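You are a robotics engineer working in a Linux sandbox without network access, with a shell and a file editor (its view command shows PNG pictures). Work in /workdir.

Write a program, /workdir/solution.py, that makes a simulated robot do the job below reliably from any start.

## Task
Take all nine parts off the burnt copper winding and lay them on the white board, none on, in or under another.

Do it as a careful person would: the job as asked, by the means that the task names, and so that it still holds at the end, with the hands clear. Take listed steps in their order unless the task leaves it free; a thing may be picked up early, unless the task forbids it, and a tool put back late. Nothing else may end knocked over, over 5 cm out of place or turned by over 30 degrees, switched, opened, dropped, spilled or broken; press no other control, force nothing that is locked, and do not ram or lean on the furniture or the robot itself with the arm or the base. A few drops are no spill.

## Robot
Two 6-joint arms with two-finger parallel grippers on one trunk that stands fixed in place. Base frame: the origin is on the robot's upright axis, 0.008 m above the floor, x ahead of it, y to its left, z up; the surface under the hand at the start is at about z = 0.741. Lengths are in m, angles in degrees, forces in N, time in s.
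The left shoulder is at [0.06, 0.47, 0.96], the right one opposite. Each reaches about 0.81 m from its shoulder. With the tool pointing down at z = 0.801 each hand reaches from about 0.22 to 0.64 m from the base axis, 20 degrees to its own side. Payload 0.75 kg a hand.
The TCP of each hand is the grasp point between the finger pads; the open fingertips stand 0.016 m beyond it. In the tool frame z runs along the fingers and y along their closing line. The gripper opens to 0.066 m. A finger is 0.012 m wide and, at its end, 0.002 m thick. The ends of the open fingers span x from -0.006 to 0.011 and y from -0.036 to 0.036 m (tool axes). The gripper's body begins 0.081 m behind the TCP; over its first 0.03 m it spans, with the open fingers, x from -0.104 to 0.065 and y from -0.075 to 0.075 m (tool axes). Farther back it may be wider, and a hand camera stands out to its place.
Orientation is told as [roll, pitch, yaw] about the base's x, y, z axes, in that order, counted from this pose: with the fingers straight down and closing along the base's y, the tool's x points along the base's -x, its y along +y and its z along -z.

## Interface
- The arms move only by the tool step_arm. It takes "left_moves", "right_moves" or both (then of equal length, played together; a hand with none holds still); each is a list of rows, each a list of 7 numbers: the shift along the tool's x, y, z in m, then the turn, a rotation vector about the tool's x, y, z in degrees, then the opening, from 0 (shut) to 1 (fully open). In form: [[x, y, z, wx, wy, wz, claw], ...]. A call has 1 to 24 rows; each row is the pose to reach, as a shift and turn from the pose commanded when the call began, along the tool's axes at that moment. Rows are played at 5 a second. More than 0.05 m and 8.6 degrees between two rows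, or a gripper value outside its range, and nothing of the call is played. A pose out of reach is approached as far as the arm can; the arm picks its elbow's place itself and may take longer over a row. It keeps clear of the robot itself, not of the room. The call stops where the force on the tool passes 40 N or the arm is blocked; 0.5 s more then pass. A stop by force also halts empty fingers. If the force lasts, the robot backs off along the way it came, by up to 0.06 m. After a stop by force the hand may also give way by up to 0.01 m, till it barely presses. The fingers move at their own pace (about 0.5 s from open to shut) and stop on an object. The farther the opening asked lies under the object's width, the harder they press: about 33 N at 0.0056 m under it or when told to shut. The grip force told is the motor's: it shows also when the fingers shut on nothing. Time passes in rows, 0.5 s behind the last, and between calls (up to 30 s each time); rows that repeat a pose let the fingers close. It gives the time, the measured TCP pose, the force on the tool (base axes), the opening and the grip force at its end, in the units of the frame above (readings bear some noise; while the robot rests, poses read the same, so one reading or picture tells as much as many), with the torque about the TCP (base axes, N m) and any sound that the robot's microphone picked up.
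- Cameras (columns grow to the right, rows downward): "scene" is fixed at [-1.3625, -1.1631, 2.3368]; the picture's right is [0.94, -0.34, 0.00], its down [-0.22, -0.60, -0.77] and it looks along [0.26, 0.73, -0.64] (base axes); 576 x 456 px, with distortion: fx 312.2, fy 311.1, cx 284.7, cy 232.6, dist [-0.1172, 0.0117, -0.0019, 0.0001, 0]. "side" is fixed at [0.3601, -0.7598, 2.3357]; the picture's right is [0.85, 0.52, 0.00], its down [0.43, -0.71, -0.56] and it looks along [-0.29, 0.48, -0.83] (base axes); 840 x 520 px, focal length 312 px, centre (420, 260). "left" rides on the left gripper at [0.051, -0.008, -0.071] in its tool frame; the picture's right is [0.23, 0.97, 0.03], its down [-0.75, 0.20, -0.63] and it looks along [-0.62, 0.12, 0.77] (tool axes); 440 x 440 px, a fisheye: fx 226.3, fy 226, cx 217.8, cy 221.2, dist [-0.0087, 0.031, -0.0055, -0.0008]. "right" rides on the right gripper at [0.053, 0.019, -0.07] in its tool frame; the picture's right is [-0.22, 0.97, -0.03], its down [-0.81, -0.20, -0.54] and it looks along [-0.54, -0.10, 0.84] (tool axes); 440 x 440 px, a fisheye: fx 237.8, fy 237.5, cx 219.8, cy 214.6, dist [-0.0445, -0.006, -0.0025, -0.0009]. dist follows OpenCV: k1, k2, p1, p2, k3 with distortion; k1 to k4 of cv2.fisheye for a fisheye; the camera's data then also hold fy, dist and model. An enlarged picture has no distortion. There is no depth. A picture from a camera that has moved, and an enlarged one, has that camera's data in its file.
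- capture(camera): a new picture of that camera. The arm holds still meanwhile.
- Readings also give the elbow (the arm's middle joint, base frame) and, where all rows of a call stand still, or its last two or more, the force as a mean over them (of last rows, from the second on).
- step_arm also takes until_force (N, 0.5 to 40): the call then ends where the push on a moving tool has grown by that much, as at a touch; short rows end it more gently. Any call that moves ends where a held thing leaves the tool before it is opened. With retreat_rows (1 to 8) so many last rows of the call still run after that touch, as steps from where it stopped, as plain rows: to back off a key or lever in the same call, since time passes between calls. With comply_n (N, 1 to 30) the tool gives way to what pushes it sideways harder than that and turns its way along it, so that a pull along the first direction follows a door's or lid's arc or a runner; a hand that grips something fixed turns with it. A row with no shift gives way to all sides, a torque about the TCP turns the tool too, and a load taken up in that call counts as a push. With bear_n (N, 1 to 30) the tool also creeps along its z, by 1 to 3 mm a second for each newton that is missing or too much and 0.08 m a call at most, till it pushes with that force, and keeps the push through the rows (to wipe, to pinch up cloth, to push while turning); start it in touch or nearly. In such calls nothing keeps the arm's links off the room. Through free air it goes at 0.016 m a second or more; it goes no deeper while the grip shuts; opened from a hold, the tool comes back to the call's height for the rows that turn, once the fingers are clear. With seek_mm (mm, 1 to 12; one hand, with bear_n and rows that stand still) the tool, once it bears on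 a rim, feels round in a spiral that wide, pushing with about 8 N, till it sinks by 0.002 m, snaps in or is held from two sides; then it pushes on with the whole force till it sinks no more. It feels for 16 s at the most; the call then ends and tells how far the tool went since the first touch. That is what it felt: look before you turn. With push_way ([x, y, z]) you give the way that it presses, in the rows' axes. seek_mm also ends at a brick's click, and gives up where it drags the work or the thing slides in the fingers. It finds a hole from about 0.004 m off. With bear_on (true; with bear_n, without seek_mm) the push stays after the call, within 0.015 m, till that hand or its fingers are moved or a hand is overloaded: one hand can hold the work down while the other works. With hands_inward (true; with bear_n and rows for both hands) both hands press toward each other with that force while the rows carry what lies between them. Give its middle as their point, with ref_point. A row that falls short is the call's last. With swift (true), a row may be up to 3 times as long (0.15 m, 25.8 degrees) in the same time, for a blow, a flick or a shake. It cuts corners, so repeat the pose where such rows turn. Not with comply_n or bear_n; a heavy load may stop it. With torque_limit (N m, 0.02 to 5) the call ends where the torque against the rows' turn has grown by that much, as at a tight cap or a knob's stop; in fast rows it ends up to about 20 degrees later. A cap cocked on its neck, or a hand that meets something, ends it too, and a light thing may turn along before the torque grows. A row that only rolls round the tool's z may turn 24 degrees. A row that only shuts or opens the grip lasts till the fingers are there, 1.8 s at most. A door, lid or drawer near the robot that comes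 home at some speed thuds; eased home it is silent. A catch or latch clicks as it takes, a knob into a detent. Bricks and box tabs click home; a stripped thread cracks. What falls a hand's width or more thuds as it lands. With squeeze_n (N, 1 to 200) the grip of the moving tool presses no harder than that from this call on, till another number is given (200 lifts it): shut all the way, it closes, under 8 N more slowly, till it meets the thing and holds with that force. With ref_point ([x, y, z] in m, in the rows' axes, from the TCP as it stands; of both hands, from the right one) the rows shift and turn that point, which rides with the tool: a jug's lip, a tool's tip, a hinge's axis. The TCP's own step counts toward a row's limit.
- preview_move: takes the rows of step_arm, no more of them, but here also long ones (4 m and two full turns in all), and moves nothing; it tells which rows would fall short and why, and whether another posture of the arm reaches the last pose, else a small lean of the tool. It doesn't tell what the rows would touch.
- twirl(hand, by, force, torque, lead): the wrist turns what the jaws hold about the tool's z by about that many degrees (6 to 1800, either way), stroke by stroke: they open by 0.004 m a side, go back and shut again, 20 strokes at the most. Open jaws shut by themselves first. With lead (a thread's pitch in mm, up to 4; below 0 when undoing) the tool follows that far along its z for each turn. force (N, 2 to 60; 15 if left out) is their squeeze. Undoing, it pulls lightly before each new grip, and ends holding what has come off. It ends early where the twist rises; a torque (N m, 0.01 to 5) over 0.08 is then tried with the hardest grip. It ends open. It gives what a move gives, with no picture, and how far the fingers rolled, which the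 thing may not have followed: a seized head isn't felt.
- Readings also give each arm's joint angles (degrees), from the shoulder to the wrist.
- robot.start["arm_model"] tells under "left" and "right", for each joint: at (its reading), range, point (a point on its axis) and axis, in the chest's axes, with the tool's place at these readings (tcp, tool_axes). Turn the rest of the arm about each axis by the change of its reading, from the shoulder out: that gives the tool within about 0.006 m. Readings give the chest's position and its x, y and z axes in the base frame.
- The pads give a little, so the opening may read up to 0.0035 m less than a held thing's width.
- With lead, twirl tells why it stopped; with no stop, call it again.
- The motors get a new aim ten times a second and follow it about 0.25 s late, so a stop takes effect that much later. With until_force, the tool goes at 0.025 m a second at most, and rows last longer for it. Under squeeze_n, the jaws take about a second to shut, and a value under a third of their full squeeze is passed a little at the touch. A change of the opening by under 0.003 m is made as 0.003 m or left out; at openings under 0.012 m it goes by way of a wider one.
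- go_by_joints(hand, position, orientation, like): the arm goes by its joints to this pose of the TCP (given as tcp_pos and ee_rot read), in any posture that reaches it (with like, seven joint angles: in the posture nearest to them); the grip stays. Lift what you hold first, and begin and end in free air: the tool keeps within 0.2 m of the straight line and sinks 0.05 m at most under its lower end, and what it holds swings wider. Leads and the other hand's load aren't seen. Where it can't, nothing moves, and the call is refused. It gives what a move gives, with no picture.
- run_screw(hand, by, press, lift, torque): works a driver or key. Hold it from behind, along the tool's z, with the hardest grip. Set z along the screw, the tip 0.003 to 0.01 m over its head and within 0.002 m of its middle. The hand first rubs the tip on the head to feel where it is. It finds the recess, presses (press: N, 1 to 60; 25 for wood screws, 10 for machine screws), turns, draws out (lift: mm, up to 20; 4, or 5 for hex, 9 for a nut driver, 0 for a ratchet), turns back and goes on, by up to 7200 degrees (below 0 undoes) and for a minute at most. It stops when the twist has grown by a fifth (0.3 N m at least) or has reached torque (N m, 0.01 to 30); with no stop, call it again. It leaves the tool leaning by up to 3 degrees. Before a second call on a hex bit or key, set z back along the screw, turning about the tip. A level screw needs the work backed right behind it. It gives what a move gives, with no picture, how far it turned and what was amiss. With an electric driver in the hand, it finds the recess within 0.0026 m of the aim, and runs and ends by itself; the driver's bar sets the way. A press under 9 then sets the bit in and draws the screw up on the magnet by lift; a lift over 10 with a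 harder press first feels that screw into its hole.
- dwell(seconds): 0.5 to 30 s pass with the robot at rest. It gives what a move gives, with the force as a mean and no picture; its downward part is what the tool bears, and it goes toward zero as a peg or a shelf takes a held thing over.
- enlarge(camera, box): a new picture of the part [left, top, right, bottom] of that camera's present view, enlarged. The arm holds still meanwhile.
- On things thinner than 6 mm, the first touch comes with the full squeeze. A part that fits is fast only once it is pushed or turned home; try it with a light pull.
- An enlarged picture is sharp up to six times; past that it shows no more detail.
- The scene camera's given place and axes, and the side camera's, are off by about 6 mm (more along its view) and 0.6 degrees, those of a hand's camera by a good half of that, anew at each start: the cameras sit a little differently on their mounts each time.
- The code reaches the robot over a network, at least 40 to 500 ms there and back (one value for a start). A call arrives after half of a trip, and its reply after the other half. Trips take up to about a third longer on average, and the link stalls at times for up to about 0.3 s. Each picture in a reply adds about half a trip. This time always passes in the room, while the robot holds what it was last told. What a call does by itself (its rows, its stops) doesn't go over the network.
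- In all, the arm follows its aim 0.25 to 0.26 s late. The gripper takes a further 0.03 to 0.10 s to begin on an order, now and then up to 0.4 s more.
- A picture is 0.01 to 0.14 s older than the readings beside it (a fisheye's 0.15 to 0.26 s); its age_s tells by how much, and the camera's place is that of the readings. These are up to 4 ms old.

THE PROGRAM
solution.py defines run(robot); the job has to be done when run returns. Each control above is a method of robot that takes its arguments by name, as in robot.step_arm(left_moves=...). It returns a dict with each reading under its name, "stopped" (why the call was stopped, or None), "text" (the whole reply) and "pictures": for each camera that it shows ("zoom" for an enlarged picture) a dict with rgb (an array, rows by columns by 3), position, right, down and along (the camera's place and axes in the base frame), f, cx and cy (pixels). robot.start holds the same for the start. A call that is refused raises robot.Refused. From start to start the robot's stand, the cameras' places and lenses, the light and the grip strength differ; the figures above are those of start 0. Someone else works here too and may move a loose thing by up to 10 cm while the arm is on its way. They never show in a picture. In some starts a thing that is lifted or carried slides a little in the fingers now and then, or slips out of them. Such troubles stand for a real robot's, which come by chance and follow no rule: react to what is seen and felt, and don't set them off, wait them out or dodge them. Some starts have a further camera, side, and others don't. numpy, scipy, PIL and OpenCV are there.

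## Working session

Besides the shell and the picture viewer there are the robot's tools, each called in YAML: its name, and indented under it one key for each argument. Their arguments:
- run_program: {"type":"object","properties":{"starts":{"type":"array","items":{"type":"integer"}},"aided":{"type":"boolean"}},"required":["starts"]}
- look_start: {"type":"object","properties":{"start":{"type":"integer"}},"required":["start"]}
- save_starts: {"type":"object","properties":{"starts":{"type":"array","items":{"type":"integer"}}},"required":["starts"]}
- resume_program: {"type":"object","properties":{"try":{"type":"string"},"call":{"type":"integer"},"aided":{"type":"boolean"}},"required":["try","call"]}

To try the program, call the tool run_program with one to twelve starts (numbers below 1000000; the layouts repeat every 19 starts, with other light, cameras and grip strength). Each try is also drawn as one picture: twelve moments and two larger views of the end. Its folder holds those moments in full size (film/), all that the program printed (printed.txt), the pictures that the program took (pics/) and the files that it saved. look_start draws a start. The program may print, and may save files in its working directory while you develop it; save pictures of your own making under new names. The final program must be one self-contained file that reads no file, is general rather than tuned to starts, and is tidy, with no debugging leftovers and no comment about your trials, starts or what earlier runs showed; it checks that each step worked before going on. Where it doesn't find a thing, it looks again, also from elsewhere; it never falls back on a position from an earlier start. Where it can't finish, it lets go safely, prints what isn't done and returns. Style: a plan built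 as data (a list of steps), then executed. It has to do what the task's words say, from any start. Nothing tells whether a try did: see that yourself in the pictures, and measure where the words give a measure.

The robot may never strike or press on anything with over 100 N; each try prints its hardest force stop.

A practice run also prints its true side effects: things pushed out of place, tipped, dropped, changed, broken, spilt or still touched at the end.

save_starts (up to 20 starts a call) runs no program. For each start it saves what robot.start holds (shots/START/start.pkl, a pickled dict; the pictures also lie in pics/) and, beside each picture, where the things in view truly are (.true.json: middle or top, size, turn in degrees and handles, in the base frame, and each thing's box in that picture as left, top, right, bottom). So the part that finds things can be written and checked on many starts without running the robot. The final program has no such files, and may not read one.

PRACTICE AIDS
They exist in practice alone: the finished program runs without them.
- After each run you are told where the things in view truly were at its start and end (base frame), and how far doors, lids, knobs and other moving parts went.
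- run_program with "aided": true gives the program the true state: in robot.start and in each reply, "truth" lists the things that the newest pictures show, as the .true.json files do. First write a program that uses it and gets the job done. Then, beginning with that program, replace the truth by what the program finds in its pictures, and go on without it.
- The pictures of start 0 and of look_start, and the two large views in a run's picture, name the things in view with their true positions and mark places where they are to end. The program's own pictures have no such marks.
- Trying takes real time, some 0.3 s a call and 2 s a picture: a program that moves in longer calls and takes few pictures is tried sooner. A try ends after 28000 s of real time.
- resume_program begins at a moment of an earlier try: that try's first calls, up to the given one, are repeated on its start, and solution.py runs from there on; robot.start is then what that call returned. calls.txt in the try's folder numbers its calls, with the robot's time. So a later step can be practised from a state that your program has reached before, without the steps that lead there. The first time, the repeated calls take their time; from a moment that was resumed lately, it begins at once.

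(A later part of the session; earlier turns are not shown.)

```bash
cd /workdir && ls -la . src dev && cat src/a_geometry.py src/b_shapes.py
```

```text
.:
total 48
drwxr-xr-x  9 agent agent 4096 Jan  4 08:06 .
drwxr-xr-x 22 root  root  4096 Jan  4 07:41 ..
drwxr-xr-x  2 agent agent 4096 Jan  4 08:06 dev
-rw-r--r--  1 agent agent  581 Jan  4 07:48 mont.py
drwxr-xr-x  2 agent agent 4096 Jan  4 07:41 pics
drwxr-xr-x 10 agent agent 4096 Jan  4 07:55 runs
drwxr-xr-x 22 agent agent 4096 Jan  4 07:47 shots
-rw-r--r--  1 agent agent 5974 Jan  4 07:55 solution.py
drwxr-xr-x  2 agent agent 4096 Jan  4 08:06 src
drwxr-xr-x  3 agent agent 4096 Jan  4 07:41 start0
drwxr-xr-x  2 agent agent 4096 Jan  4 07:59 tmp

dev:
total 44
drwxr-xr-x 2 agent agent 4096 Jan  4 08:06 .
drwxr-xr-x 9 agent agent 4096 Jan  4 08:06 ..
-rw-r--r-- 1 agent agent 4549 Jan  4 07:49 base0.py
-rw-r--r-- 1 agent agent 2200 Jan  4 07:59 cam.py
-rw-r--r-- 1 agent agent 2419 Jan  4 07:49 exp1.py
-rw-r--r-- 1 agent agent 1425 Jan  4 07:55 exp2.py
-rw-r--r-- 1 agent agent 8472 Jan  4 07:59 fit0.py
-rw-r--r-- 1 agent agent  968 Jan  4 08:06 t1.py

src:
total 52
drwxr-xr-x 2 agent agent  4096 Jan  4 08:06 .
drwxr-xr-x 9 agent agent  4096 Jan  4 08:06 ..
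-rw-r--r-- 1 agent agent  3213 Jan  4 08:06 a_geometry.py
-rw-r--r-- 1 agent agent  7345 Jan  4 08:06 b_shapes.py
-rw-r--r-- 1 agent agent  7157 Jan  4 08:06 c_arm.py
-rw-r--r-- 1 agent agent 16336 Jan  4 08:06 d_vision.py
-rw-r--r-- 1 agent agent  4829 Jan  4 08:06 e_find.py
"""Pull the nine burnt coils out of a motor's stator and lay them apart on the white board.

The hand cameras find the stator and the board, and calibrate the arms against them. Each coil is
gripped by its head, drawn straight out of its slots (the upper layer first) and laid flat on a roomy
part of the board. From there it is moved into a close pack, which keeps room for the next one.

Lengths are in metres, angles in degrees, and poses are 4 x 4 matrices (or stacks of them).
"""
from collections import namedtuple
from itertools import product

import cv2
import numpy as np
from scipy.interpolate import PchipInterpolator
from scipy.spatial import cKDTree
from scipy.spatial.transform import Rotation

MM = 0.001
X, Y, Z = np.eye(3)
RANDOM = np.random.default_rng(0)


class Trouble(Exception):
    """A step has not worked; the text says what was seen or felt."""


# ---------------------------------------------------------------- geometry

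def unit(v):
    return v / (np.linalg.norm(v, axis=-1, keepdims=True) + 1e-12)


def frame(axes=np.eye(3), origin=np.zeros(3)):
    axes, origin = np.asarray(axes), np.asarray(origin)
    pose = np.zeros(np.broadcast_shapes(axes.shape[:-2], origin.shape[:-1]) + (4, 4))
    pose[..., :3, :3], pose[..., :3, 3], pose[..., 3, 3] = axes, origin, 1
    return pose


def shift(x=0.0, y=0.0, z=0.0):
    return frame(origin=np.stack(np.broadcast_arrays(x, y, z), -1))


def rotation(vector):
    matrix = Rotation.from_rotvec(np.reshape(vector, (-1, 3)), degrees=True).as_matrix()
    return frame(matrix.reshape(np.shape(vector)[:-1] + (3, 3)))


def turn(axis, angle):
    return rotation(np.asarray(angle, float)[..., None] * axis)


def nudge(six):
    """The pose that shifts by the first three numbers and turns by the last three."""
    return frame(origin=six[..., :3]) @ rotation(six[..., 3:])


def about(point, motion):
    return frame(origin=point) @ motion @ frame(origin=-point)


def inverse(pose):
    axes = np.swapaxes(pose[..., :3, :3], -1, -2)
    return frame(axes, -(axes @ pose[..., :3, 3:])[..., 0])


def place(pose):
    return pose[..., :3, 3]


def carry(pose, points):
    return points @ np.swapaxes(pose[..., :3, :3], -1, -2) + pose[..., None, :3, 3]


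def between(a, b):
    """Shift and rotation vector from pose a to pose b, in a's axes."""
    step = inverse(a) @ b
    return place(step), Rotation.from_matrix(step[..., :3, :3]).as_rotvec(degrees=True)


def heading(y, x):
    return np.degrees(np.arctan2(y, x))


def polar(radius, angle, z=0.0):
    radius, angle, z = np.broadcast_arrays(radius, np.radians(angle), z)
    return np.stack([radius * np.cos(angle), radius * np.sin(angle), z], -1).reshape(-1, 3)


def grid(*axes):
    return [a.ravel() for a in np.meshgrid(*axes, indexing="ij")]


def outside(*excess):
    """Signed distance from a box, given how far a point lies beyond each pair of its faces."""
    excess = np.stack(np.broadcast_arrays(*excess))
    return np.linalg.norm(np.maximum(excess, 0), axis=0) + np.minimum(excess.max(0), 0)


def lean(tool):
    """How far the fingers point away from straight down."""
    return np.degrees(np.arccos(np.clip(-tool[..., 2, 2], -1, 1)))


DOWN = turn(Y, 180)


# ---------------------------------------------------------------- shapes

FULL_OPENING = 0.066
FINGERTIP = np.array([0.003, 0.0, 0.016])
HALF_TIP = 0.006
# Sections through one finger in the tool frame: z, x from, x to, y from, y to.
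FINGER = MM * np.array([(16, -3, 9, 0, 2.5), (-22, -15, 17, 3, 19), (-32, -19, 21, 4, 40),
                        (-81, -25, 22, 4, 42)])
DECK_FRONT, DECK_BELOW_CHEST = 0.20, 0.14

# The stator's proportions, about the middle of its top face; its size is measured at run time.
BORE, SLOT_END, SLOT_HALF, CORE, FINS = 0.0593, 0.0768, 0.0055, 0.0998, 0.123
HEIGHT, PLATE_HALF, PLATE_TOP = 0.122, 0.1357, -0.1122
LEG_PLANE, LEG_DEPTH = 0.0655, 0.068
BOARD_SIZE, BOARD_THICKNESS = (0.42, 0.38), 0.009

# Half of a coil's centre line, from a leg's end to the crown: outward, sideways, upward.
UPPER_LINE = [(0, 27.3, -64), (0, 27.3, 0), (0.2, 27.5, 13.3), (0.4, 26.7, 31.6), (2.5, 20.4, 45.8),
              (4.9, 9.6, 52.4), (6, 0, 53.3)]
LOWER_LINE = [(0, 27.3, -64), (0.5, 27.5, 0), (4.4, 28.9, 9.5), (11, 29.7, 16.7), (20.3, 25, 22.6),
              (25.1, 11.7, 25.7), (25.8, 0, 26)]
WIRE_RADIUS = 0.0058
# The upper coils bridge the lower ones, so they come first. Angles count from the winding's gap.
SEATS = [("upper", a) for a in (270, 210, 150, 90)] + [("lower", a) for a in (240, 300, 180, 120, 60)]


def centre_line(half, count=61):
    knots = MM * np.array(half + [(u, -v, w) for u, v, w in half[-2::-1]])
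    along = np.r_[0, np.cumsum(np.linalg.norm(np.diff(knots, axis=0), axis=1))]
    return PchipInterpolator(along, knots)(np.linspace(0, along[-1], count))


def finger_points(width, heights=(16, 11, 6, 0, -7, -14, -22, -32, -45, -60, -81)):
    """Points on the skin of both fingers at this opening, in the tool frame."""
    points = []
    for z in MM * np.array(heights):
        x0, x1, y0, y1 = (np.interp(-z, -FINGER[:, 0], column) for column in FINGER.T[1:])
        points += product((x0, (x0 + x1) / 2, x1), (y0, y1), (z,))
    points = np.array(points) + Y * width / 2
    return np.vstack([points, points * (1, -1, 1)])


def hand_balls(width, camera):
    """Balls (x, y, z, radius) that cover the fingers, rail, camera brackets and wrist."""
    fingers = finger_points(width)
    rail = [(x, y, -0.096, 0.02) for x in (-0.018, 0.012) for y in np.linspace(-0.05, 0.05, 5)]
    bracket = [(x, y, z, 0.02) for x in (-0.055, -0.09) for y in (-0.012, 0.012) for z in (-0.103, -0.13)]
    stalk = [(*camera, 0.015), (*(camera + (0.02, 0, -0.11)) / 2, 0.012)]
    wrist = [(0, 0, z, 0.036) for z in (-0.125, -0.15, -0.175, -0.2)]
    return np.vstack([np.c_[fingers, np.zeros(len(fingers))], rail, bracket, stalk, wrist])


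Edges = namedtuple("Edges", "point along bright colour groove")


def edges(*groups):
    """Joins groups of edge points: where, along what, toward the brighter side, weights of red,
    green and blue, and whether it is a dark groove rather than a step."""
    columns = [[np.broadcast_to(value, group[0].shape) for value in group] for group in groups]
    point, along, bright, colour, groove = (np.vstack(column) for column in zip(*columns))
    return Edges(point, along, bright, colour, groove[:, 0])


def square_edges(half, z, count, outward, colour):
    for angle in (0, 90, 180, 270):
        normal, along = polar(1, angle), polar(1, angle + 90)
        steps = np.linspace(-0.88, 0.88, count)[:, None]
        yield half * (normal + steps * along) + z * Z, along, outward * normal, colour, False


def stator_edges():
    ring = np.arange(0, 360, 3.0)
    groups = [(polar(CORE, ring), polar(1, ring + 90), polar(1, ring), (0, 0.5, 0.5), False)]
    empty, grey = np.array([-52.5, -22.5, -7.5, 7.5, 22.5, 52.5]), (0.4, 0.4, 0.2)
    angle = sum(grid(empty, (-2, 0, 2)))
    groups.append((polar(SLOT_END, angle), polar(1, angle + 90), polar(1, angle), grey, False))
    angle, radius, side = grid(empty, (0.069, 0.073), (-90, 90))
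    flank = polar(radius, angle) + polar(SLOT_HALF, angle + side)
    groups.append((flank, polar(1, angle), polar(1, angle + side), grey, False))
    angle, z = grid(np.arange(7.5, 360, 15), -np.arange(0.008, 0.07, 0.012))
    groups.append((polar(BORE, angle, z), Z, polar(1, angle + 90), (0.6, 0.2, 0.2), True))
    return edges(*groups, *square_edges(PLATE_HALF, PLATE_TOP, 18, 1, (1, 0.3, -0.8)))


def finger_edges(width):
    outline = [((8.8, 3, 14), (16.1, 18.4, -22), X, 16), ((5, 0, 15.9), (-2, 0.4, 15.5), Z, 4),
               ((-2.1, 0.4, 13), (-20.8, 5.4, -40), -X, 16)]
    groups = []
    for side, (a, b, bright, count) in product((1, -1), outline):
        a, b = (MM * np.array([a, b]) + Y * width / 2) * (1, side, 1)
        groups.append((np.linspace(a, b, count), unit(b - a), bright, (0.3, 0.4, 0.3), False))
    return edges(*groups)


STATOR_EDGES = stator_edges()
BOARD_EDGES = edges(*square_edges(0.5, 0, 30, -1, (0, 0.3, 0.7)))


class Coil:
    """One hairpin coil. Its frame has x out of the stator, y along its head and z up its legs."""

    def __init__(self, bench, layer, angle):
        self.bench, self.layer, self.angle = bench, layer, angle
        self.line = centre_line(UPPER_LINE if layer == "upper" else LOWER_LINE)
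        self.tangents = unit(np.gradient(self.line, axis=0))
        self.crown = len(self.line) // 2
        self.state = "seated"  # then: held, flat (on the board), astray (elsewhere) or lost
        self.last_pose = None
        self.packed = False

    def __str__(self):
        return f"the {self.layer} coil from {self.angle} degrees"

    @property
    def wire(self):
        return self.line * self.bench.scale

    @property
    def radius(self):
        return WIRE_RADIUS * self.bench.scale

    @property
    def seat(self):
        return self.bench.stator @ turn(Z, self.angle) @ shift(x=LEG_PLANE * self.bench.scale)

    @property
    def pose(self):
        return self.seat if self.state == "seated" else self.last_pose

    @property
    def points(self):
        return carry(self.pose, self.wire)

    @property
    def rests(self):
        """Its two ways to lie on the plane z = 0, centred on the origin and lengthwise along x."""
        poses = []
        for side in (1, -1):
            tipped = turn(Y, side * np.arange(65.0, 96.0))
            heights = carry(tipped, self.wire)[..., 2]
            pose = tipped[np.argmin(heights.mean(1) - heights.min(1))]
            points = carry(pose, self.wire)
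            low, high = points.min(0), points.max(0)
            poses.append(shift(-(low[0] + high[0]) / 2, 0, self.radius - low[2]) @ pose)
        return np.array(poses)

    def outline(self, pose):
        """The corners of the rectangle that it covers when it lies at this pose."""
        foot, crown = self.wire[0] * (1, 0, 1) - self.radius * Z, self.wire[self.crown] + self.radius * Z
        half = (self.wire[:, 1].max() + self.radius) * Y
        return carry(pose, np.array([foot - half, foot + half, crown + half, crown - half]))


def gap(a, b):
    """How far apart rectangles lie, seen from above; below zero they overlap."""
    a, b = np.broadcast_arrays(a[..., :2], b[..., :2])
    axes = unit(np.concatenate([np.diff(r[..., :3, :], axis=-2) for r in (a, b)], -2))
    a, b = (r @ np.swapaxes(axes, -1, -2) for r in (a, b))
    return np.maximum(a.min(-2) - b.max(-2), b.min(-2) - a.max(-2)).max(-1)
```

```bash
cd /workdir && cat src/c_arm.py src/d_vision.py
```

```text
# ---------------------------------------------------------------- arms

JOINT_LAG = np.array([0.15, 1.0, 0.5, 0.2, 0.28, 0.3])  # by which friction holds each joint back
JOINT_SAG = np.array([0.0, -0.3, -0.1, 0.0, 0.0, 0.0])
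ROWS_PER_CALL, ROW_SHIFT, ROW_TURN = 24, 0.048, 8.4


def camera_pose(picture):
    axes = np.array([picture["right"], picture["down"], picture["along"]]).T
    return frame(Rotation.from_matrix(axes).as_matrix(), picture["position"])


class Arm:
    """Kinematics and motion of one arm. Its six joints here are: heading, upper arm from upright,
    elbow from straight, forearm roll, wrist bend and tool roll."""

    def __init__(self, robot, side):
        self.robot, self.side, self.reading = robot, side, robot.start
        model = robot.start["arm_model"][side]
        chain = np.array([model["point"][1], model["point"][3], model["point"][5], model["tcp"]])
        self.shoulder = chain[0] + robot.start["chest position"]
        self.lengths = np.linalg.norm(np.diff(chain, axis=0), axis=1)
        upper, fore = unit(np.diff(chain, axis=0))[:2]
        crook = model["at"][3] - np.degrees(np.arccos(upper @ fore))
        ranges = np.delete(model["range"], 2, axis=0) + crook * np.array([[0, 1, -1, 0, 0, 0]]).T
        self.low = np.maximum(ranges[:, 0] + 4, (-100, -40, 17, -120, 14, -168))
        self.high = np.minimum(ranges[:, 1] - 4, (100, 90, 150, 120, 125, 168))
        self.mount = inverse(self.read_pose) @ camera_pose(robot.start["pictures"][side])
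        self.opening = self.width
        self.forget_command()

    @property
    def read_pose(self):
        axes = Rotation.from_euler("xyz", self.reading[f"{self.side}_ee_rot"], degrees=True).as_matrix()
        return frame(axes, self.reading[f"{self.side}_tcp_pos"]) @ DOWN

    @property
    def read_joints(self):
        return self.joints(self.read_pose)

    @property
    def width(self):
        return self.reading[f"{self.side}_gripper_width"]

    def links(self, joints):
        """The poses of the elbow and of the tool."""
        q = np.moveaxis(joints, -1, 0)
        upper, fore, hand = (shift(z=length) for length in self.lengths)
        elbow = frame(origin=self.shoulder) @ turn(Z, q[0]) @ turn(Y, q[1]) @ upper @ turn(Y, q[2])
        return elbow, elbow @ fore @ turn(Z, q[3]) @ turn(Y, q[4]) @ turn(Z, q[5]) @ hand

    def tool(self, joints):
        return self.links(joints)[1]

    def joints(self, tool):
        """The joints for a pose of the tool; out of reach the elbow comes out straight."""
        upper, fore, hand = self.lengths
        x, y, z = np.moveaxis(place(tool) - hand * tool[..., :3, 2] - self.shoulder, -1, 0)
        bend = np.arccos(np.clip((x * x + y * y + z * z - upper ** 2 - fore ** 2) / (2 * upper * fore), -1, 1))
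        rise = heading(np.hypot(x, y), z) - heading(fore * np.sin(bend), upper + fore * np.cos(bend))
        wrist = turn(Y, -rise - np.degrees(bend)) @ turn(Z, -heading(y, x)) @ tool
        return np.stack([heading(y, x), rise, np.degrees(bend), heading(wrist[..., 1, 2], wrist[..., 0, 2]),
                         180 - lean(wrist), heading(wrist[..., 2, 1], -wrist[..., 2, 0])], -1)

    def strain(self, joints):
        """A cost that grows toward the joints' limits and is infinite beyond them."""
        margin = np.minimum(joints - self.low, self.high - joints)
        near = np.maximum(1 - margin / (10, 10, 35, 60, 20, 25), 0)
        return np.where((margin < 0).any(-1), np.inf, (near ** 2) @ (1, 1, 3, 2, 2, 1))

    def balls(self, joints, width):
        """Centres and radii of balls that cover the hand and the forearm."""
        elbow, tool = self.links(joints)
        hand = hand_balls(width, place(self.mount))
        forearm = np.linspace(0, self.lengths[1], 9)[:-1, None] * Z
        centres = np.concatenate([carry(tool, hand[:, :3]), carry(elbow, forearm)], -2)
        return centres, np.r_[hand[:, 3], np.full(len(forearm), 0.04)]

    def forget_command(self):
        """Takes the measured pose for the commanded one, as the robot does after a stop."""
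        self.command, self.aim = self.read_pose, self.read_joints
        self.way, self.bias = np.zeros(6), JOINT_SAG.copy()

    def send(self, poses):
        """Plays the poses as rows, splitting any step that is too long for one."""
        steps = []
        for start, end in zip([self.command, *poses], poses):
            move, spin = between(start, end)
            count = int(max(np.linalg.norm(move) / ROW_SHIFT, np.linalg.norm(spin) / ROW_TURN)) + 1
            steps += [start @ nudge(np.r_[move, spin] * (i + 1) / count) for i in range(count)]
        claw = min(self.opening / FULL_OPENING, 1.0)
        for first in range(0, len(steps), ROWS_PER_CALL):
            part = steps[first:first + ROWS_PER_CALL]
            rows = [np.hstack([*between(self.command, pose), claw]).tolist() for pose in part]
            try:
                self.reading = self.robot.step_arm(**{f"{self.side}_moves": rows})
            except self.robot.Refused as refusal:
                raise Trouble(f"a move was refused ({refusal})") from refusal
            self.command = part[-1]
            if self.reading["stopped"]:
                self.forget_command()
                raise Trouble(self.reading["stopped"])

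    def follow(self, path):
        """Moves through these joint readings, leading each joint by its friction."""
        commands = []
        for joints in path:
            self.way = np.clip(self.way + (joints - self.aim) / 0.15, -1, 1)
            self.aim = joints
            commands.append(joints + self.bias + JOINT_LAG * self.way)
        self.send(list(self.tool(np.array(commands))))

    def travel(self, corners, pace=1.0):
        """Moves along straight lines in joint space, easing in and out."""
        corners = [self.aim, *corners]
        dense = np.vstack([np.linspace(a, b, 20) for a, b in zip(corners, corners[1:])])
        move, spin = between(self.tool(dense[:-1]), self.tool(dense[1:]))
        rows = np.max([np.linalg.norm(move, axis=1) / 0.04, np.linalg.norm(spin, axis=1) / 7.5,
                       np.abs(np.diff(dense, axis=0)).max(1) / 12], axis=0) / pace
        done = np.r_[0, np.cumsum(rows)]
        speeds = np.r_[0.3, 0.7, np.ones(max(int(done[-1] - 1), 0)), 0.7, 0.3]
        marks = np.cumsum(speeds) * done[-1] / speeds.sum()
        self.follow(np.stack([np.interp(marks, done, joint) for joint in dense.T], 1))

    def settle(self, tolerance=1.5 * MM, tries=3):
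        """Corrects the command until the tool reads where it was sent."""
        for _ in range(tries):
            move, spin = between(self.read_pose, self.tool(self.aim))
            if np.linalg.norm(move) < tolerance and np.linalg.norm(spin) < 1.2:
                return
            error = np.clip(self.aim - self.read_joints, -3, 3)
            way = np.where(np.abs(error) > 0.15, np.sign(error), self.way)
            self.bias += error - 0.25 * JOINT_LAG * (way - self.way)
            self.way = way
            self.follow([self.aim])

    def set_opening(self, width):
        self.opening = width
        self.send([self.command] * 2)


# ---------------------------------------------------------------- pictures

def sample(image, pixels, method=cv2.INTER_LINEAR):
    """The image's values at any array of pixel positions; zero beyond its border."""
    flat = np.clip(pixels, -99, 9999).astype(np.float32).reshape(-1, 2)
    block = np.resize(flat, (len(flat) // 512 + 1, 512, 2))
    values = cv2.remap(image, block, None, method).reshape((-1,) + image.shape[2:])
    return values[:len(flat)].reshape(pixels.shape[:-1] + image.shape[2:])


class View:
    """One picture of a hand camera, with the edges of known things that were matched in it."""

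    def __init__(self, arm, picture):
        self.arm, self.width = arm, arm.width
        self.joints = arm.joints(camera_pose(picture) @ inverse(arm.mount))
        self.focal = np.array([picture["f"], picture.get("fy", picture["f"])])
        self.centre = np.array([picture["cx"], picture["cy"]])
        self.fisheye = picture.get("model") == "fisheye"
        self.distortion = np.r_[1, picture.get("dist", np.zeros(4))[:4 if self.fisheye else 2]][::-1]
        self.rgb = cv2.GaussianBlur(np.asarray(picture["rgb"], np.float32), (0, 0), 0.7)
        self.edges = {"fingers": finger_edges(self.width), "stator": STATOR_EDGES, "board": BOARD_EDGES}
        self.matches = {}
        self.play = np.zeros(6)  # what the arm's calibration leaves unexplained in this picture
        self.lit = np.zeros(self.rgb.shape[:2], np.uint8)
        size = self.lit.shape[1]
        cv2.circle(self.lit, (size // 2, self.lit.shape[0] // 2), int(size * (0.525 if self.fisheye else 2)), 1, -1)
        self.mask_hand(arm.mount, 14)

    def pixels(self, points):
        """Where points, given in the camera's axes, show in the picture."""
        off_axis = np.hypot(points[..., 0], points[..., 1]) + 1e-12
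        angle = np.minimum(np.arctan2(off_axis, points[..., 2]), 1.4)
        radius = angle if self.fisheye else np.tan(angle)
        radius = radius * np.polyval(self.distortion, radius ** 2)
        return points[..., :2] * (radius / off_axis)[..., None] * self.focal + self.centre

    def fill(self, mask, points, value, border=0):
        """Paints the convex outline of points, given in the camera's axes, into a mask."""
        hull = cv2.convexHull(np.rint(self.pixels(points)).astype(np.int32))
        cv2.fillConvexPoly(mask, hull, value)
        cv2.polylines(mask, [hull], True, value, 2 * border + 1)

    def mask_hand(self, mount, border):
        self.free = self.lit.copy()
        rail = np.stack(grid((-0.1, -0.02), np.linspace(-0.07, 0.07, 5), -0.066), 1)
        for part in (*np.split(finger_points(self.width), 2), *(rail[[i, i + 1, i + 5, i + 6]] for i in range(4))):
            self.fill(self.free, carry(inverse(mount), part), 0, border)

    def hues(self):
        """Log ratios of red to green and of green to blue, with the grey fingers as neutral."""
        x, side, y, z = grid(0.012, (1, -1), np.linspace(0.018, 0.024, 6), np.linspace(-0.035, -0.02, 6))
        skin = np.stack([x, side * (y + self.width / 2), z], 1)
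        pixels = self.pixels(carry(inverse(self.arm.mount), skin))
        grey = np.median(sample(self.rgb, pixels[sample(self.lit, pixels) > 0]), axis=0) + 1
        level = np.log(self.rgb * (grey.mean() / grey) + 4)
        return level[..., 0] - level[..., 1], level[..., 1] - level[..., 2]

    def profiles(self, part, chosen, pose, reach):
        """Pixels and normals of the chosen edge points, and how much the picture looks like such an
        edge at each half pixel along the normal, up to `reach` pixels either way."""
        point, along, bright, colour, groove = (column[chosen] for column in self.edges[part])
        at, ahead, aside = (self.pixels(carry(pose, point + 1e-4 * step)) for step in (0, along, bright))
        tangent = unit(ahead - at)
        normal = tangent[:, ::-1] * (1, -1)
        normal *= np.sign(((aside - at) * normal).sum(1))[:, None]
        line = at[:, None] + np.arange(-reach - 3, reach + 3.1, 0.5)[:, None] * normal[:, None]
        values = sum(sample(self.rgb, line + step * tangent[:, None]) for step in (-1.2, 0, 1.2)) / 3 + 10
        valid = sample(self.lit if part == "fingers" else self.free, line, cv2.INTER_NEAREST)

        def offset(array, steps):
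            return array[:, 6 + steps:array.shape[1] - 6 + steps]

        def contrast(a, b):
            return ((offset(values, a) - offset(values, b)) * weights).sum(-1)

        weights = colour[:, None] / offset(cv2.blur(values, (21, 1)), 0)
        response = np.where(groove[:, None], np.minimum(contrast(6, 0), contrast(-6, 0)), contrast(2, -2))
        return at, normal, response * offset(valid, 6) * offset(valid, -6)


# ---------------------------------------------------------------- the bench and its calibration

TABLE, STATOR_X, STATOR_Y, STATOR_YAW, SCALE, BOARD_X, BOARD_Y, BOARD_YAW, BOARD_LENGTH, BOARD_WIDTH = range(10)
ARM_ERRORS = {"left": slice(10, 22), "right": slice(22, 34)}  # six joint offsets, then the camera's mount
SPREAD = np.array([0.02, 0.02, 0.02, 6, 0.06, 0.02, 0.02, 5, 0.008, 0.008]
                  + 2 * [0.8, 1.0, 1.0, 2.5, 2.2, 4.0, 0.0035, 0.0035, 0.004, 0.5, 0.5, 0.5])
PLAY_SPREAD = np.array([0.0018, 0.0018, 0.0018, 0.5, 0.5, 0.8])
Match = namedtuple("Match", "chosen pixel normal")


class Bench:
    """What is known of the work: one estimate of the stator, the board and both arms' errors, fitted
    to the edges in the pictures, and where each coil is."""

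    def __init__(self, robot):
        self.robot = robot
        self.arms = [Arm(robot, side) for side in ARM_ERRORS]
        self.deck_top = robot.start["chest position"][2] - DECK_BELOW_CHEST
        self.coils = [Coil(self, *seat) for seat in SEATS]
        self.forget()

    def forget(self):
        self.prior = np.zeros(len(SPREAD))
        self.prior[[TABLE, SCALE, BOARD_LENGTH, BOARD_WIDTH]] = 0.741, 1, *BOARD_SIZE
        self.state, self.covariance = self.prior.copy(), np.diag(SPREAD ** 2)
        self.views, self.found = [], []

    def guess(self, indices, values):
        self.prior[indices] = self.state[indices] = values

    @property
    def scale(self):
        return self.state[SCALE]

    @property
    def stator(self):
        return self.part_pose("stator", self.state)

    @property
    def board(self):
        return self.part_pose("board", self.state)

    @property
    def board_half(self):
        return self.state[[BOARD_LENGTH, BOARD_WIDTH]] / 2

    @staticmethod
    def part_pose(part, state):
        s = state.T
        if part == "stator":
            return shift(s[STATOR_X], s[STATOR_Y], s[TABLE] + HEIGHT * s[SCALE]) @ turn(Z, s[STATOR_YAW])
        return shift(s[BOARD_X], s[BOARD_Y], s[TABLE] + BOARD_THICKNESS) @ turn(Z, s[BOARD_YAW])

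    def offsets(self, arm):
        return self.state[ARM_ERRORS[arm.side]][:6]

    def joints(self, arm, tool):
        """The joint readings at which the tool truly has this pose."""
        return arm.joints(tool) - self.offsets(arm)

    def tool(self, arm):
        return arm.tool(arm.read_joints + self.offsets(arm))

    def mount(self, arm, state):
        return arm.mount @ nudge(state[..., ARM_ERRORS[arm.side]][..., 6:])

    def camera(self, view, state=None):
        """The camera's true pose; a state given here has the view's play appended."""
        state = np.r_[self.state, view.play] if state is None else state
        tool = view.arm.tool(view.joints + state[..., ARM_ERRORS[view.arm.side]][..., :6])
        return tool @ nudge(state[..., -6:]) @ self.mount(view.arm, state)

    def project(self, view, points):
        return view.pixels(carry(inverse(self.camera(view)), points))

    def in_camera(self, view, part):
        """The map from a part's edge model to the camera, and its slope by state and play."""
        steps = 1e-3 * np.r_[SPREAD, PLAY_SPREAD]
        states = np.r_[self.state, view.play] + np.vstack([0 * steps, np.diag(steps)])
        if part == "fingers":
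            poses = inverse(self.mount(view.arm, states))
        else:
            poses = inverse(self.camera(view, states)) @ self.part_pose(part, states)
            sizes = [SCALE] * 3 if part == "stator" else [BOARD_LENGTH, BOARD_WIDTH, BOARD_WIDTH]
            poses[:, :3, :3] *= states[:, None, sizes]
        return poses[0], (poses[1:] - poses[0]) / steps[:, None, None]

    def residuals(self, view, part, match):
        """How far the matched pixels lie off the model's edges, and the slope of that."""
        pose, slopes = self.in_camera(view, part)
        model = view.edges[part].point[match.chosen]
        points = carry(pose, model)
        pixels = view.pixels(points)
        gradient = np.stack([((view.pixels(points + 1e-6 * axis) - pixels) * match.normal).sum(1) / 1e-6
                             for axis in (X, Y, Z)], 1)
        return ((match.pixel - pixels) * match.normal).sum(1), (carry(slopes, model) * gradient).sum(-1).T

    def in_sight(self, view, points):
        """Which points are in the picture, hidden neither by the hand, the stator nor the robot's deck."""
        eye = place(self.camera(view))
        seen = sample(view.free, self.project(view, points), cv2.INTER_NEAREST) > 0
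        ray = eye - points
        climb = np.maximum(ray[..., 2], 1e-6)
        seen &= points[..., 0] + ray[..., 0] * np.clip((self.deck_top - points[..., 2]) / climb, 0, 1) > DECK_FRONT + 0.008
        if "stator" in self.found:
            local = points - place(self.stator)
            flat, way = local[..., :2], ray[..., :2]
            to_top = np.clip(-local[..., 2] / climb, 0, 1)
            nearest = np.clip(-(flat * way).sum(-1) / ((way ** 2).sum(-1) + 1e-9), 0, to_top)
            start, top, passing = (np.linalg.norm(flat + way * np.expand_dims(t, -1), axis=-1) / self.scale
                                   for t in (0, to_top, nearest))
            seen &= (local[..., 2] > -MM) | np.where(start < CORE, top < BORE - MM, passing > FINS)
        return seen

    def visible_edges(self, view, part):
        model, camera = view.edges[part], self.camera(view)
        if part == "fingers":
            return np.arange(len(model.point))
        points = carry(camera @ self.in_camera(view, part)[0], model.point)
        seen = self.in_sight(view, points) & (points[:, 0] > DECK_FRONT + 0.015)
        ray = unit(place(camera) - points)
        if "stator" in self.found:
            inward = unit((place(self.stator) - points)[:, :2])
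            seen &= ~model.groove | ((inward * unit(ray[:, :2])).sum(1) > 0.5)
            copper = self.copper()[::2] - points[:, None]
            along = np.maximum((copper * ray[:, None]).sum(-1), 0)
            seen &= (np.linalg.norm(copper - along[..., None] * ray[:, None], axis=-1) > 0.009).all(1)
        return np.flatnonzero(seen)

    def copper(self, without=None):
        """Points along the coils that are known, leaving out the legs in the slots."""
        parts = [coil.points[(coil.line[:, 2] > 0) | (coil.state != "seated")] for coil in self.coils
                 if coil is not without and coil.state in ("seated", "flat", "astray")]
        return np.vstack([np.zeros((1, 3)), *parts])

    def search(self, views, parts, reach=40):
        """Moves the estimate, within its uncertainty, to where most edges agree with the pictures."""
        count, responses, slopes = len(SPREAD), [], []
        root = np.diag(np.r_[SPREAD, PLAY_SPREAD])
        root[:count, :count] = np.linalg.cholesky(self.covariance)
        for view, part in product(views, parts):
            chosen = self.visible_edges(view, part)
            if len(chosen):
                at, normal, response = view.profiles(part, chosen, self.in_camera(view, part)[0], reach)
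                responses.append(np.tanh(3 * np.maximum(response - 0.05, 0)))
                slopes.append(self.residuals(view, part, Match(chosen, at, normal))[1] @ root)
        if not responses:
            return
        response = np.vstack(responses).astype(np.float32)
        left, gains, right = np.linalg.svd(np.vstack(slopes), full_matrices=False)
        typical = gains / np.sqrt(len(response))
        used = typical > 0.2
        effect, rows = (left * gains)[:, used].T, np.arange(len(response))
        trials = 1.2 * RANDOM.normal(size=(int(min(1000 * (1 + typical[0]), 12000)), used.sum()))
        for blur, step in ((17, 3), (13, 2), (9, 1.5), (7, 1), (5, 0.7), (5, 0.5), (3, 0.3), (3, 0.3)):
            wide = cv2.blur(cv2.dilate(response, np.ones((1, blur))), (blur, 1))
            wide -= wide.mean(1, keepdims=True)
            wide[:, [0, -1]] = 0
            columns = np.clip(np.rint(2 * (trials @ effect + reach)).astype(int), 0, wide.shape[1] - 1)
            best = trials[np.argsort(0.5 * (trials ** 2).sum(1) - wide[rows, columns].sum(1))[:100]]
            noise = RANDOM.normal(size=(1500, used.sum())) * np.minimum(0.4, step / typical[used])
            trials = np.vstack([best, np.repeat(best, 15, 0) + noise])
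        change = root @ right[used].T @ best[0]
        self.state += change[:count]
        for view in views:
            view.play += change[count:]

    def match(self, view, part, reach):
        """Pairs the part's edge points with the strongest edge near each; gives how many it sought."""
        view.matches.pop(part, None)
        chosen = self.visible_edges(view, part)
        if len(chosen):
            at, normal, response = view.profiles(part, chosen, self.in_camera(view, part)[0], reach)
            peak = np.clip(response.argmax(1), 1, response.shape[1] - 2)
            before, top, after = (response[np.arange(len(chosen)), peak + step] for step in (-1, 0, 1))
            good = (top > 0.1) & (top >= before) & (top >= after)
            offset = (peak + 0.5 * (before - after) / np.minimum(before - 2 * top + after, -1e-6)) / 2 - reach
            view.matches[part] = Match(chosen[good], (at + offset[:, None] * normal)[good], normal[good])
        return len(chosen)

    def adjust(self, softness=0.7):
        """One robust least-squares step over all matched edges."""
        count, eliminated = len(SPREAD), []
        normal, pull = np.diag(SPREAD ** -2), (self.prior - self.state) / SPREAD ** 2
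        for view in self.views:
            h = np.diag(np.r_[np.zeros(count), PLAY_SPREAD ** -2])
            g = np.r_[np.zeros(count), -view.play / PLAY_SPREAD ** 2]
            for part, match in view.matches.items():
                error, slope = self.residuals(view, part, match)
                weighted = slope.T * 0.7 / (1 + (error / softness) ** 2)
                h, g = h + weighted @ slope, g + weighted @ error
            own = np.linalg.solve(h[count:, count:], np.c_[h[count:, :count], g[count:]])
            normal += h[:count, :count] - h[:count, count:] @ own[:, :-1]
            pull += g[:count] - h[:count, count:] @ own[:, -1]
            eliminated.append(own)
        covariance = np.linalg.inv(normal)
        self.covariance = (covariance + covariance.T) / 2
        change = self.covariance @ pull
        self.state += change
        for view, own in zip(self.views, eliminated):
            view.play += own[:, -1] - own[:, :-1] @ change

    def align(self, views, parts):
        """Fits the estimate to these parts in these pictures, and tells whether they agree with it.
        If they do not, the estimate stays as it was."""
        self.views += [view for view in views if view not in self.views]
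        before = self.state.copy(), self.covariance, [view.play.copy() for view in self.views]
        self.search(views, parts)
        for reach, softness in ((5, 3.0), (4, 1.5), (3, 0.7)):
            sought = sum(self.match(view, part, reach) for view, part in product(views, parts))
            self.adjust(softness)
            self.adjust(softness)
        agreeing = sum((np.abs(self.residuals(view, part, view.matches[part])[0]) < 1.2).sum()
                       for view, part in product(views, parts) if part in view.matches)
        if agreeing >= max(15, 0.55 * sought):
            return True
        self.state, self.covariance, plays = before
        for view, play in zip(self.views, plays):
            view.play = play
        for view, part in product(views, parts):
            view.matches.pop(part, None)
        return False
```

```bash
cd /workdir && cat src/e_find.py dev/t1.py dev/cam.py mont.py
```

```text
# ---------------------------------------------------------------- finding the stator and the board

def from_above(bench, view, z, cell):
    """The plane at height z in front of the robot: its points, their pixels, and which are in sight."""
    x, y = np.meshgrid(np.arange(0.0, 0.95, cell), np.arange(-0.8, 0.8, cell), indexing="ij")
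    points = np.stack([x, y, np.full_like(x, z)], -1)
    seen = cv2.erode(bench.in_sight(view, points).astype(np.uint8), np.ones((5, 5)))
    return points, bench.project(view, points), seen


def brightening(image, seen, gain):
    """The image's slope along x and y, with strong edges all counting alike."""
    slope = np.stack(np.gradient(np.log(cv2.GaussianBlur(image, (0, 0), 1.0) + 10)), -1)
    strength = np.tanh(gain * np.linalg.norm(slope, axis=-1)) * seen
    return (unit(slope) * strength[..., None]).astype(np.float32)


def mean_along(field, points, weights, cell):
    """For each cell, the mean of the field times the weights at these offsets from the cell."""
    cells = np.rint(points[:, :2] / cell).astype(int)
    half = np.abs(cells).max()
    kernel = np.zeros((2 * half + 1, 2 * half + 1), np.float32)
    np.add.at(kernel, tuple((cells + half).T), weights / len(cells))
    return cv2.filter2D(field, -1, kernel, borderType=cv2.BORDER_CONSTANT)


def edge_score(slope, points, bright, cell):
    return sum(mean_along(slope[..., i], points, bright[:, i], cell) for i in (0, 1))


def spot_stator(bench, view, cell=0.003):
    """The best candidate for a bright rim round copper: its score, and x, y, yaw and scale."""
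    points, pixels, seen = from_above(bench, view, bench.state[TABLE] + 0.95 * HEIGHT, cell)
    slope = brightening(sample(view.rgb, pixels)[..., 1:].mean(-1), seen, 10)
    red, yellow = view.hues()
    copper = (np.clip(sample(red - 0.35 * yellow, pixels) / 0.25 - 0.8, 0, 1) * seen).astype(np.float32)
    ring, candidates = polar(1, np.arange(0, 360, 3.0)), []
    for scale in np.arange(0.72, 1.2, 0.02):
        score = edge_score(slope, CORE * scale * ring, ring, cell)
        score *= np.minimum(mean_along(copper, 0.8 * CORE * scale * ring, 4.0, cell), 1)
        candidates.append((score.max(), scale, *points.reshape(-1, 3)[score.argmax()]))
    score, scale, *centre = max(candidates)
    heads = np.vstack([carry(turn(Z, coil.angle), coil.line[coil.line[:, 2] > 0.01] + LEG_PLANE * X)
                       for coil in bench.coils])
    yaws = np.arange(-180, 180, 2.0)
    pixels = bench.project(view, carry(shift(*centre) @ turn(Z, yaws), scale * heads))
    weight = sample(view.free, pixels, cv2.INTER_NEAREST) + 1e-6
    redness = (sample(cv2.GaussianBlur(np.clip(red, 0, 0.7), (0, 0), 1.5), pixels) * weight).sum(1) / weight.sum(1)
    return score, (centre[0], centre[1], yaws[redness.argmax()], scale)


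def spot_board(bench, view, cell=0.006):
    """The best candidate for a white rectangle of the board's size: its score, and x, y and yaw."""
    points, pixels, seen = from_above(bench, view, bench.state[TABLE] + BOARD_THICKNESS, cell)
    white = sample(view.rgb, pixels).min(-1)
    slope = cv2.GaussianBlur(brightening(white, seen, 8), (0, 0), 1.5)
    white = (np.clip(white / np.percentile(white, 97), 0, 1) ** 2 * seen).astype(np.float32)
    size = np.r_[2 * bench.board_half, 0]
    inside = np.stack(grid(np.linspace(-0.45, 0.45, 12), np.linspace(-0.45, 0.45, 12), 0), 1)
    candidates = []
    for yaw in np.arange(-45, 46, 3.0):
        outline, bright, area = (carry(turn(Z, yaw), p)
                                 for p in (BOARD_EDGES.point * size, BOARD_EDGES.bright, inside * size))
        score = edge_score(slope, outline, bright, cell) * mean_along(white, area, 1.0, cell)
        candidates.append((score.max(), *points.reshape(-1, 3)[score.argmax(), :2], yaw))
    score, *values = max(candidates)
    return score, values


def recognise(bench, views):
    """Finds the fingers, the stator and the board in these pictures; tells whether it did."""
    bench.forget()
    for view in views:
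        view.matches, view.play = {}, np.zeros(6)
    for arm in bench.arms:
        bench.align([view for view in views if view.arm is arm], ["fingers"])
    for part, spot, indices in (("stator", spot_stator, [STATOR_X, STATOR_Y, STATOR_YAW, SCALE]),
                                ("board", spot_board, [BOARD_X, BOARD_Y, BOARD_YAW])):
        candidates = sorted(((*spot(bench, view), view) for view in views), key=lambda c: -c[0])
        bench.found.append(part)
        for _, values, view in candidates:
            bench.guess(indices, values)
            if len(bench.visible_edges(view, part)) > 50 and bench.align([view], [part]):
                break
        else:
            return False
    return sum(bench.align([view], bench.found) for view in views) >= max(3, len(views) / 2)

import sys,pickle,time;sys.path.insert(0,'/workdir/dev')
from cam import truth
for f in 'a_geometry b_shapes c_arm d_vision e_find'.split(): exec(compile(open(f'src/{f}.py').read(),f'src/{f}.py','exec'))
np.set_printoptions(precision=1,suppress=True,linewidth=200)
class R: pass
def err(b,T):
    s=b.state;return 'stator',(place(b.stator)-T['c'])*1000,round(s[STATOR_YAW]-T['yaw'],1),round(s[SCALE]/T['s'],3),'board',(place(b.board)-T['B'])*1000,round(s[BOARD_YAW]-T['byaw'],1),b.board_half*2000
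for s in range(20):
    r=R();r.start=pickle.load(open(f'shots/{s}/start.pkl','rb'));import json
    th={}
    for c in ('scene','left','right'):
        for t in json.load(open(f'shots/{s}/pics/000_{c}.true.json'))['things']: th[t['name'],t['yaw']]=t
    T=truth(list(th.values()));b=Bench(r);V=[View(a,r.start['pictures'][a.side]) for a in b.arms];t=time.time()
    recognise(b,V);print(s,[''.join(k[0] for k in v.matches) for v in V],*err(b,T),round(time.time()-t,1))
import numpy as np, cv2, pickle, json, sys
from scipy.spatial.transform import Rotation as Rot
sys.path.insert(0,'/workdir')
from mont import mont
np.set_printoptions(precision=4,suppress=True,linewidth=200)
class Cam:
    def __init__(s,p):
        s.p=np.array(p['position'],float);R=np.array([p['right'],p['down'],p['along']],float).T
        U,_,V=np.linalg.svd(R);s.R=U@V
        s.f=np.array([p['f'],p.get('fy',p['f'])]);s.c=np.array([p['cx'],p['cy']]);s.k=p.get('dist');s.model=p.get('model');s.rgb=p['rgb']
    def proj(s,P):
        X=(np.asarray(P)-s.p)@s.R
        if s.model=='fisheye':
            r=np.hypot(X[...,0],X[...,1])+1e-12;t=np.arctan2(r,X[...,2]);t2=t*t;k=s.k
            x=X[...,:2]*(t*(1+t2*(k[0]+t2*(k[1]+t2*(k[2]+t2*k[3]))))/r)[...,None]
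        else:
            x=X[...,:2]/X[...,2:]
            if s.model=='radial':
                r2=(x*x).sum(-1,keepdims=True);x=x*(1+s.k[0]*r2+s.k[1]*r2*r2)
        return x*s.f+s.c
    def rect(s,c,z,half,n=600):
        g=np.linspace(-half,half,n);X,Y=np.meshgrid(c[0]+g,c[1]-g)
        uv=s.proj(np.stack([X,Y,X*0+z],-1)).astype(np.float32)
        return cv2.remap(s.rgb[...,::-1].copy(),uv[...,0],uv[...,1],cv2.INTER_CUBIC)
def load(f):
    d=json.load(open(f+'.json'));d['rgb']=cv2.imread(f+'.png')[...,::-1].copy();return Cam(d)
def rz(a): return Rot.from_euler('z',a,degrees=True).as_matrix()
def truth(T):
    up=[t for t in T if t['name'].startswith('upper')]
    c=(np.array(up[0]['centre'])+np.array(up[3]['centre']))/2
    B=[t for t in T if t['name']=='white board'][0]
    s=(up[0]['foot_top_z'][1]-B['top'][2]+.009)/0.182
    return dict(c=np.array([c[0],c[1],B['top'][2]-.009+.122*s]),s=s,yaw=up[0]['yaw']-90,B=np.array(B['top']),byaw=B['yaw']+90)
def circ(r,z=0,n=120):
    a=np.linspace(0,2*np.pi,n+1);return np.stack([r*np.cos(a),r*np.sin(a),a*0+z],1)
def rect(a,b,z=0,n=30):
    C=np.array([[a,b,z],[-a,b,z],[-a,-b,z],[a,-b,z],[a,b,z]]);return np.vstack([np.linspace(p,q,n) for p,q in zip(C,C[1:])])
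def dots(im,cam,P,col,r=0,sc=1):
    X=(P-cam.p)@cam.R
    for u in cam.proj(P[X[:,2]>0.0]):
        u=(u+.5)*sc-.5
        if np.abs(u).max()<5000: cv2.circle(im,(int(round(u[0])),int(round(u[1]))),r,col,-1)
import cv2,sys,numpy as np
def mont(fs,out,cols=3,sc=1.0):
    ims=[cv2.imread(f) if isinstance(f,str) else f for f in fs]
    H=max(i.shape[0] for i in ims);W=max(i.shape[1] for i in ims)
    rows=(len(ims)+cols-1)//cols
    M=np.zeros((H*rows,W*cols,3),np.uint8)
    for k,i in enumerate(ims): M[k//cols*H:k//cols*H+i.shape[0],k%cols*W:k%cols*W+i.shape[1]]=i
    if sc!=1: M=cv2.resize(M,None,fx=sc,fy=sc,interpolation=cv2.INTER_CUBIC if sc>1 else cv2.INTER_AREA)
    cv2.imwrite(out,M)
if __name__=='__main__': mont(sys.argv[4:],sys.argv[1],int(sys.argv[2]),float(sys.argv[3]))
```

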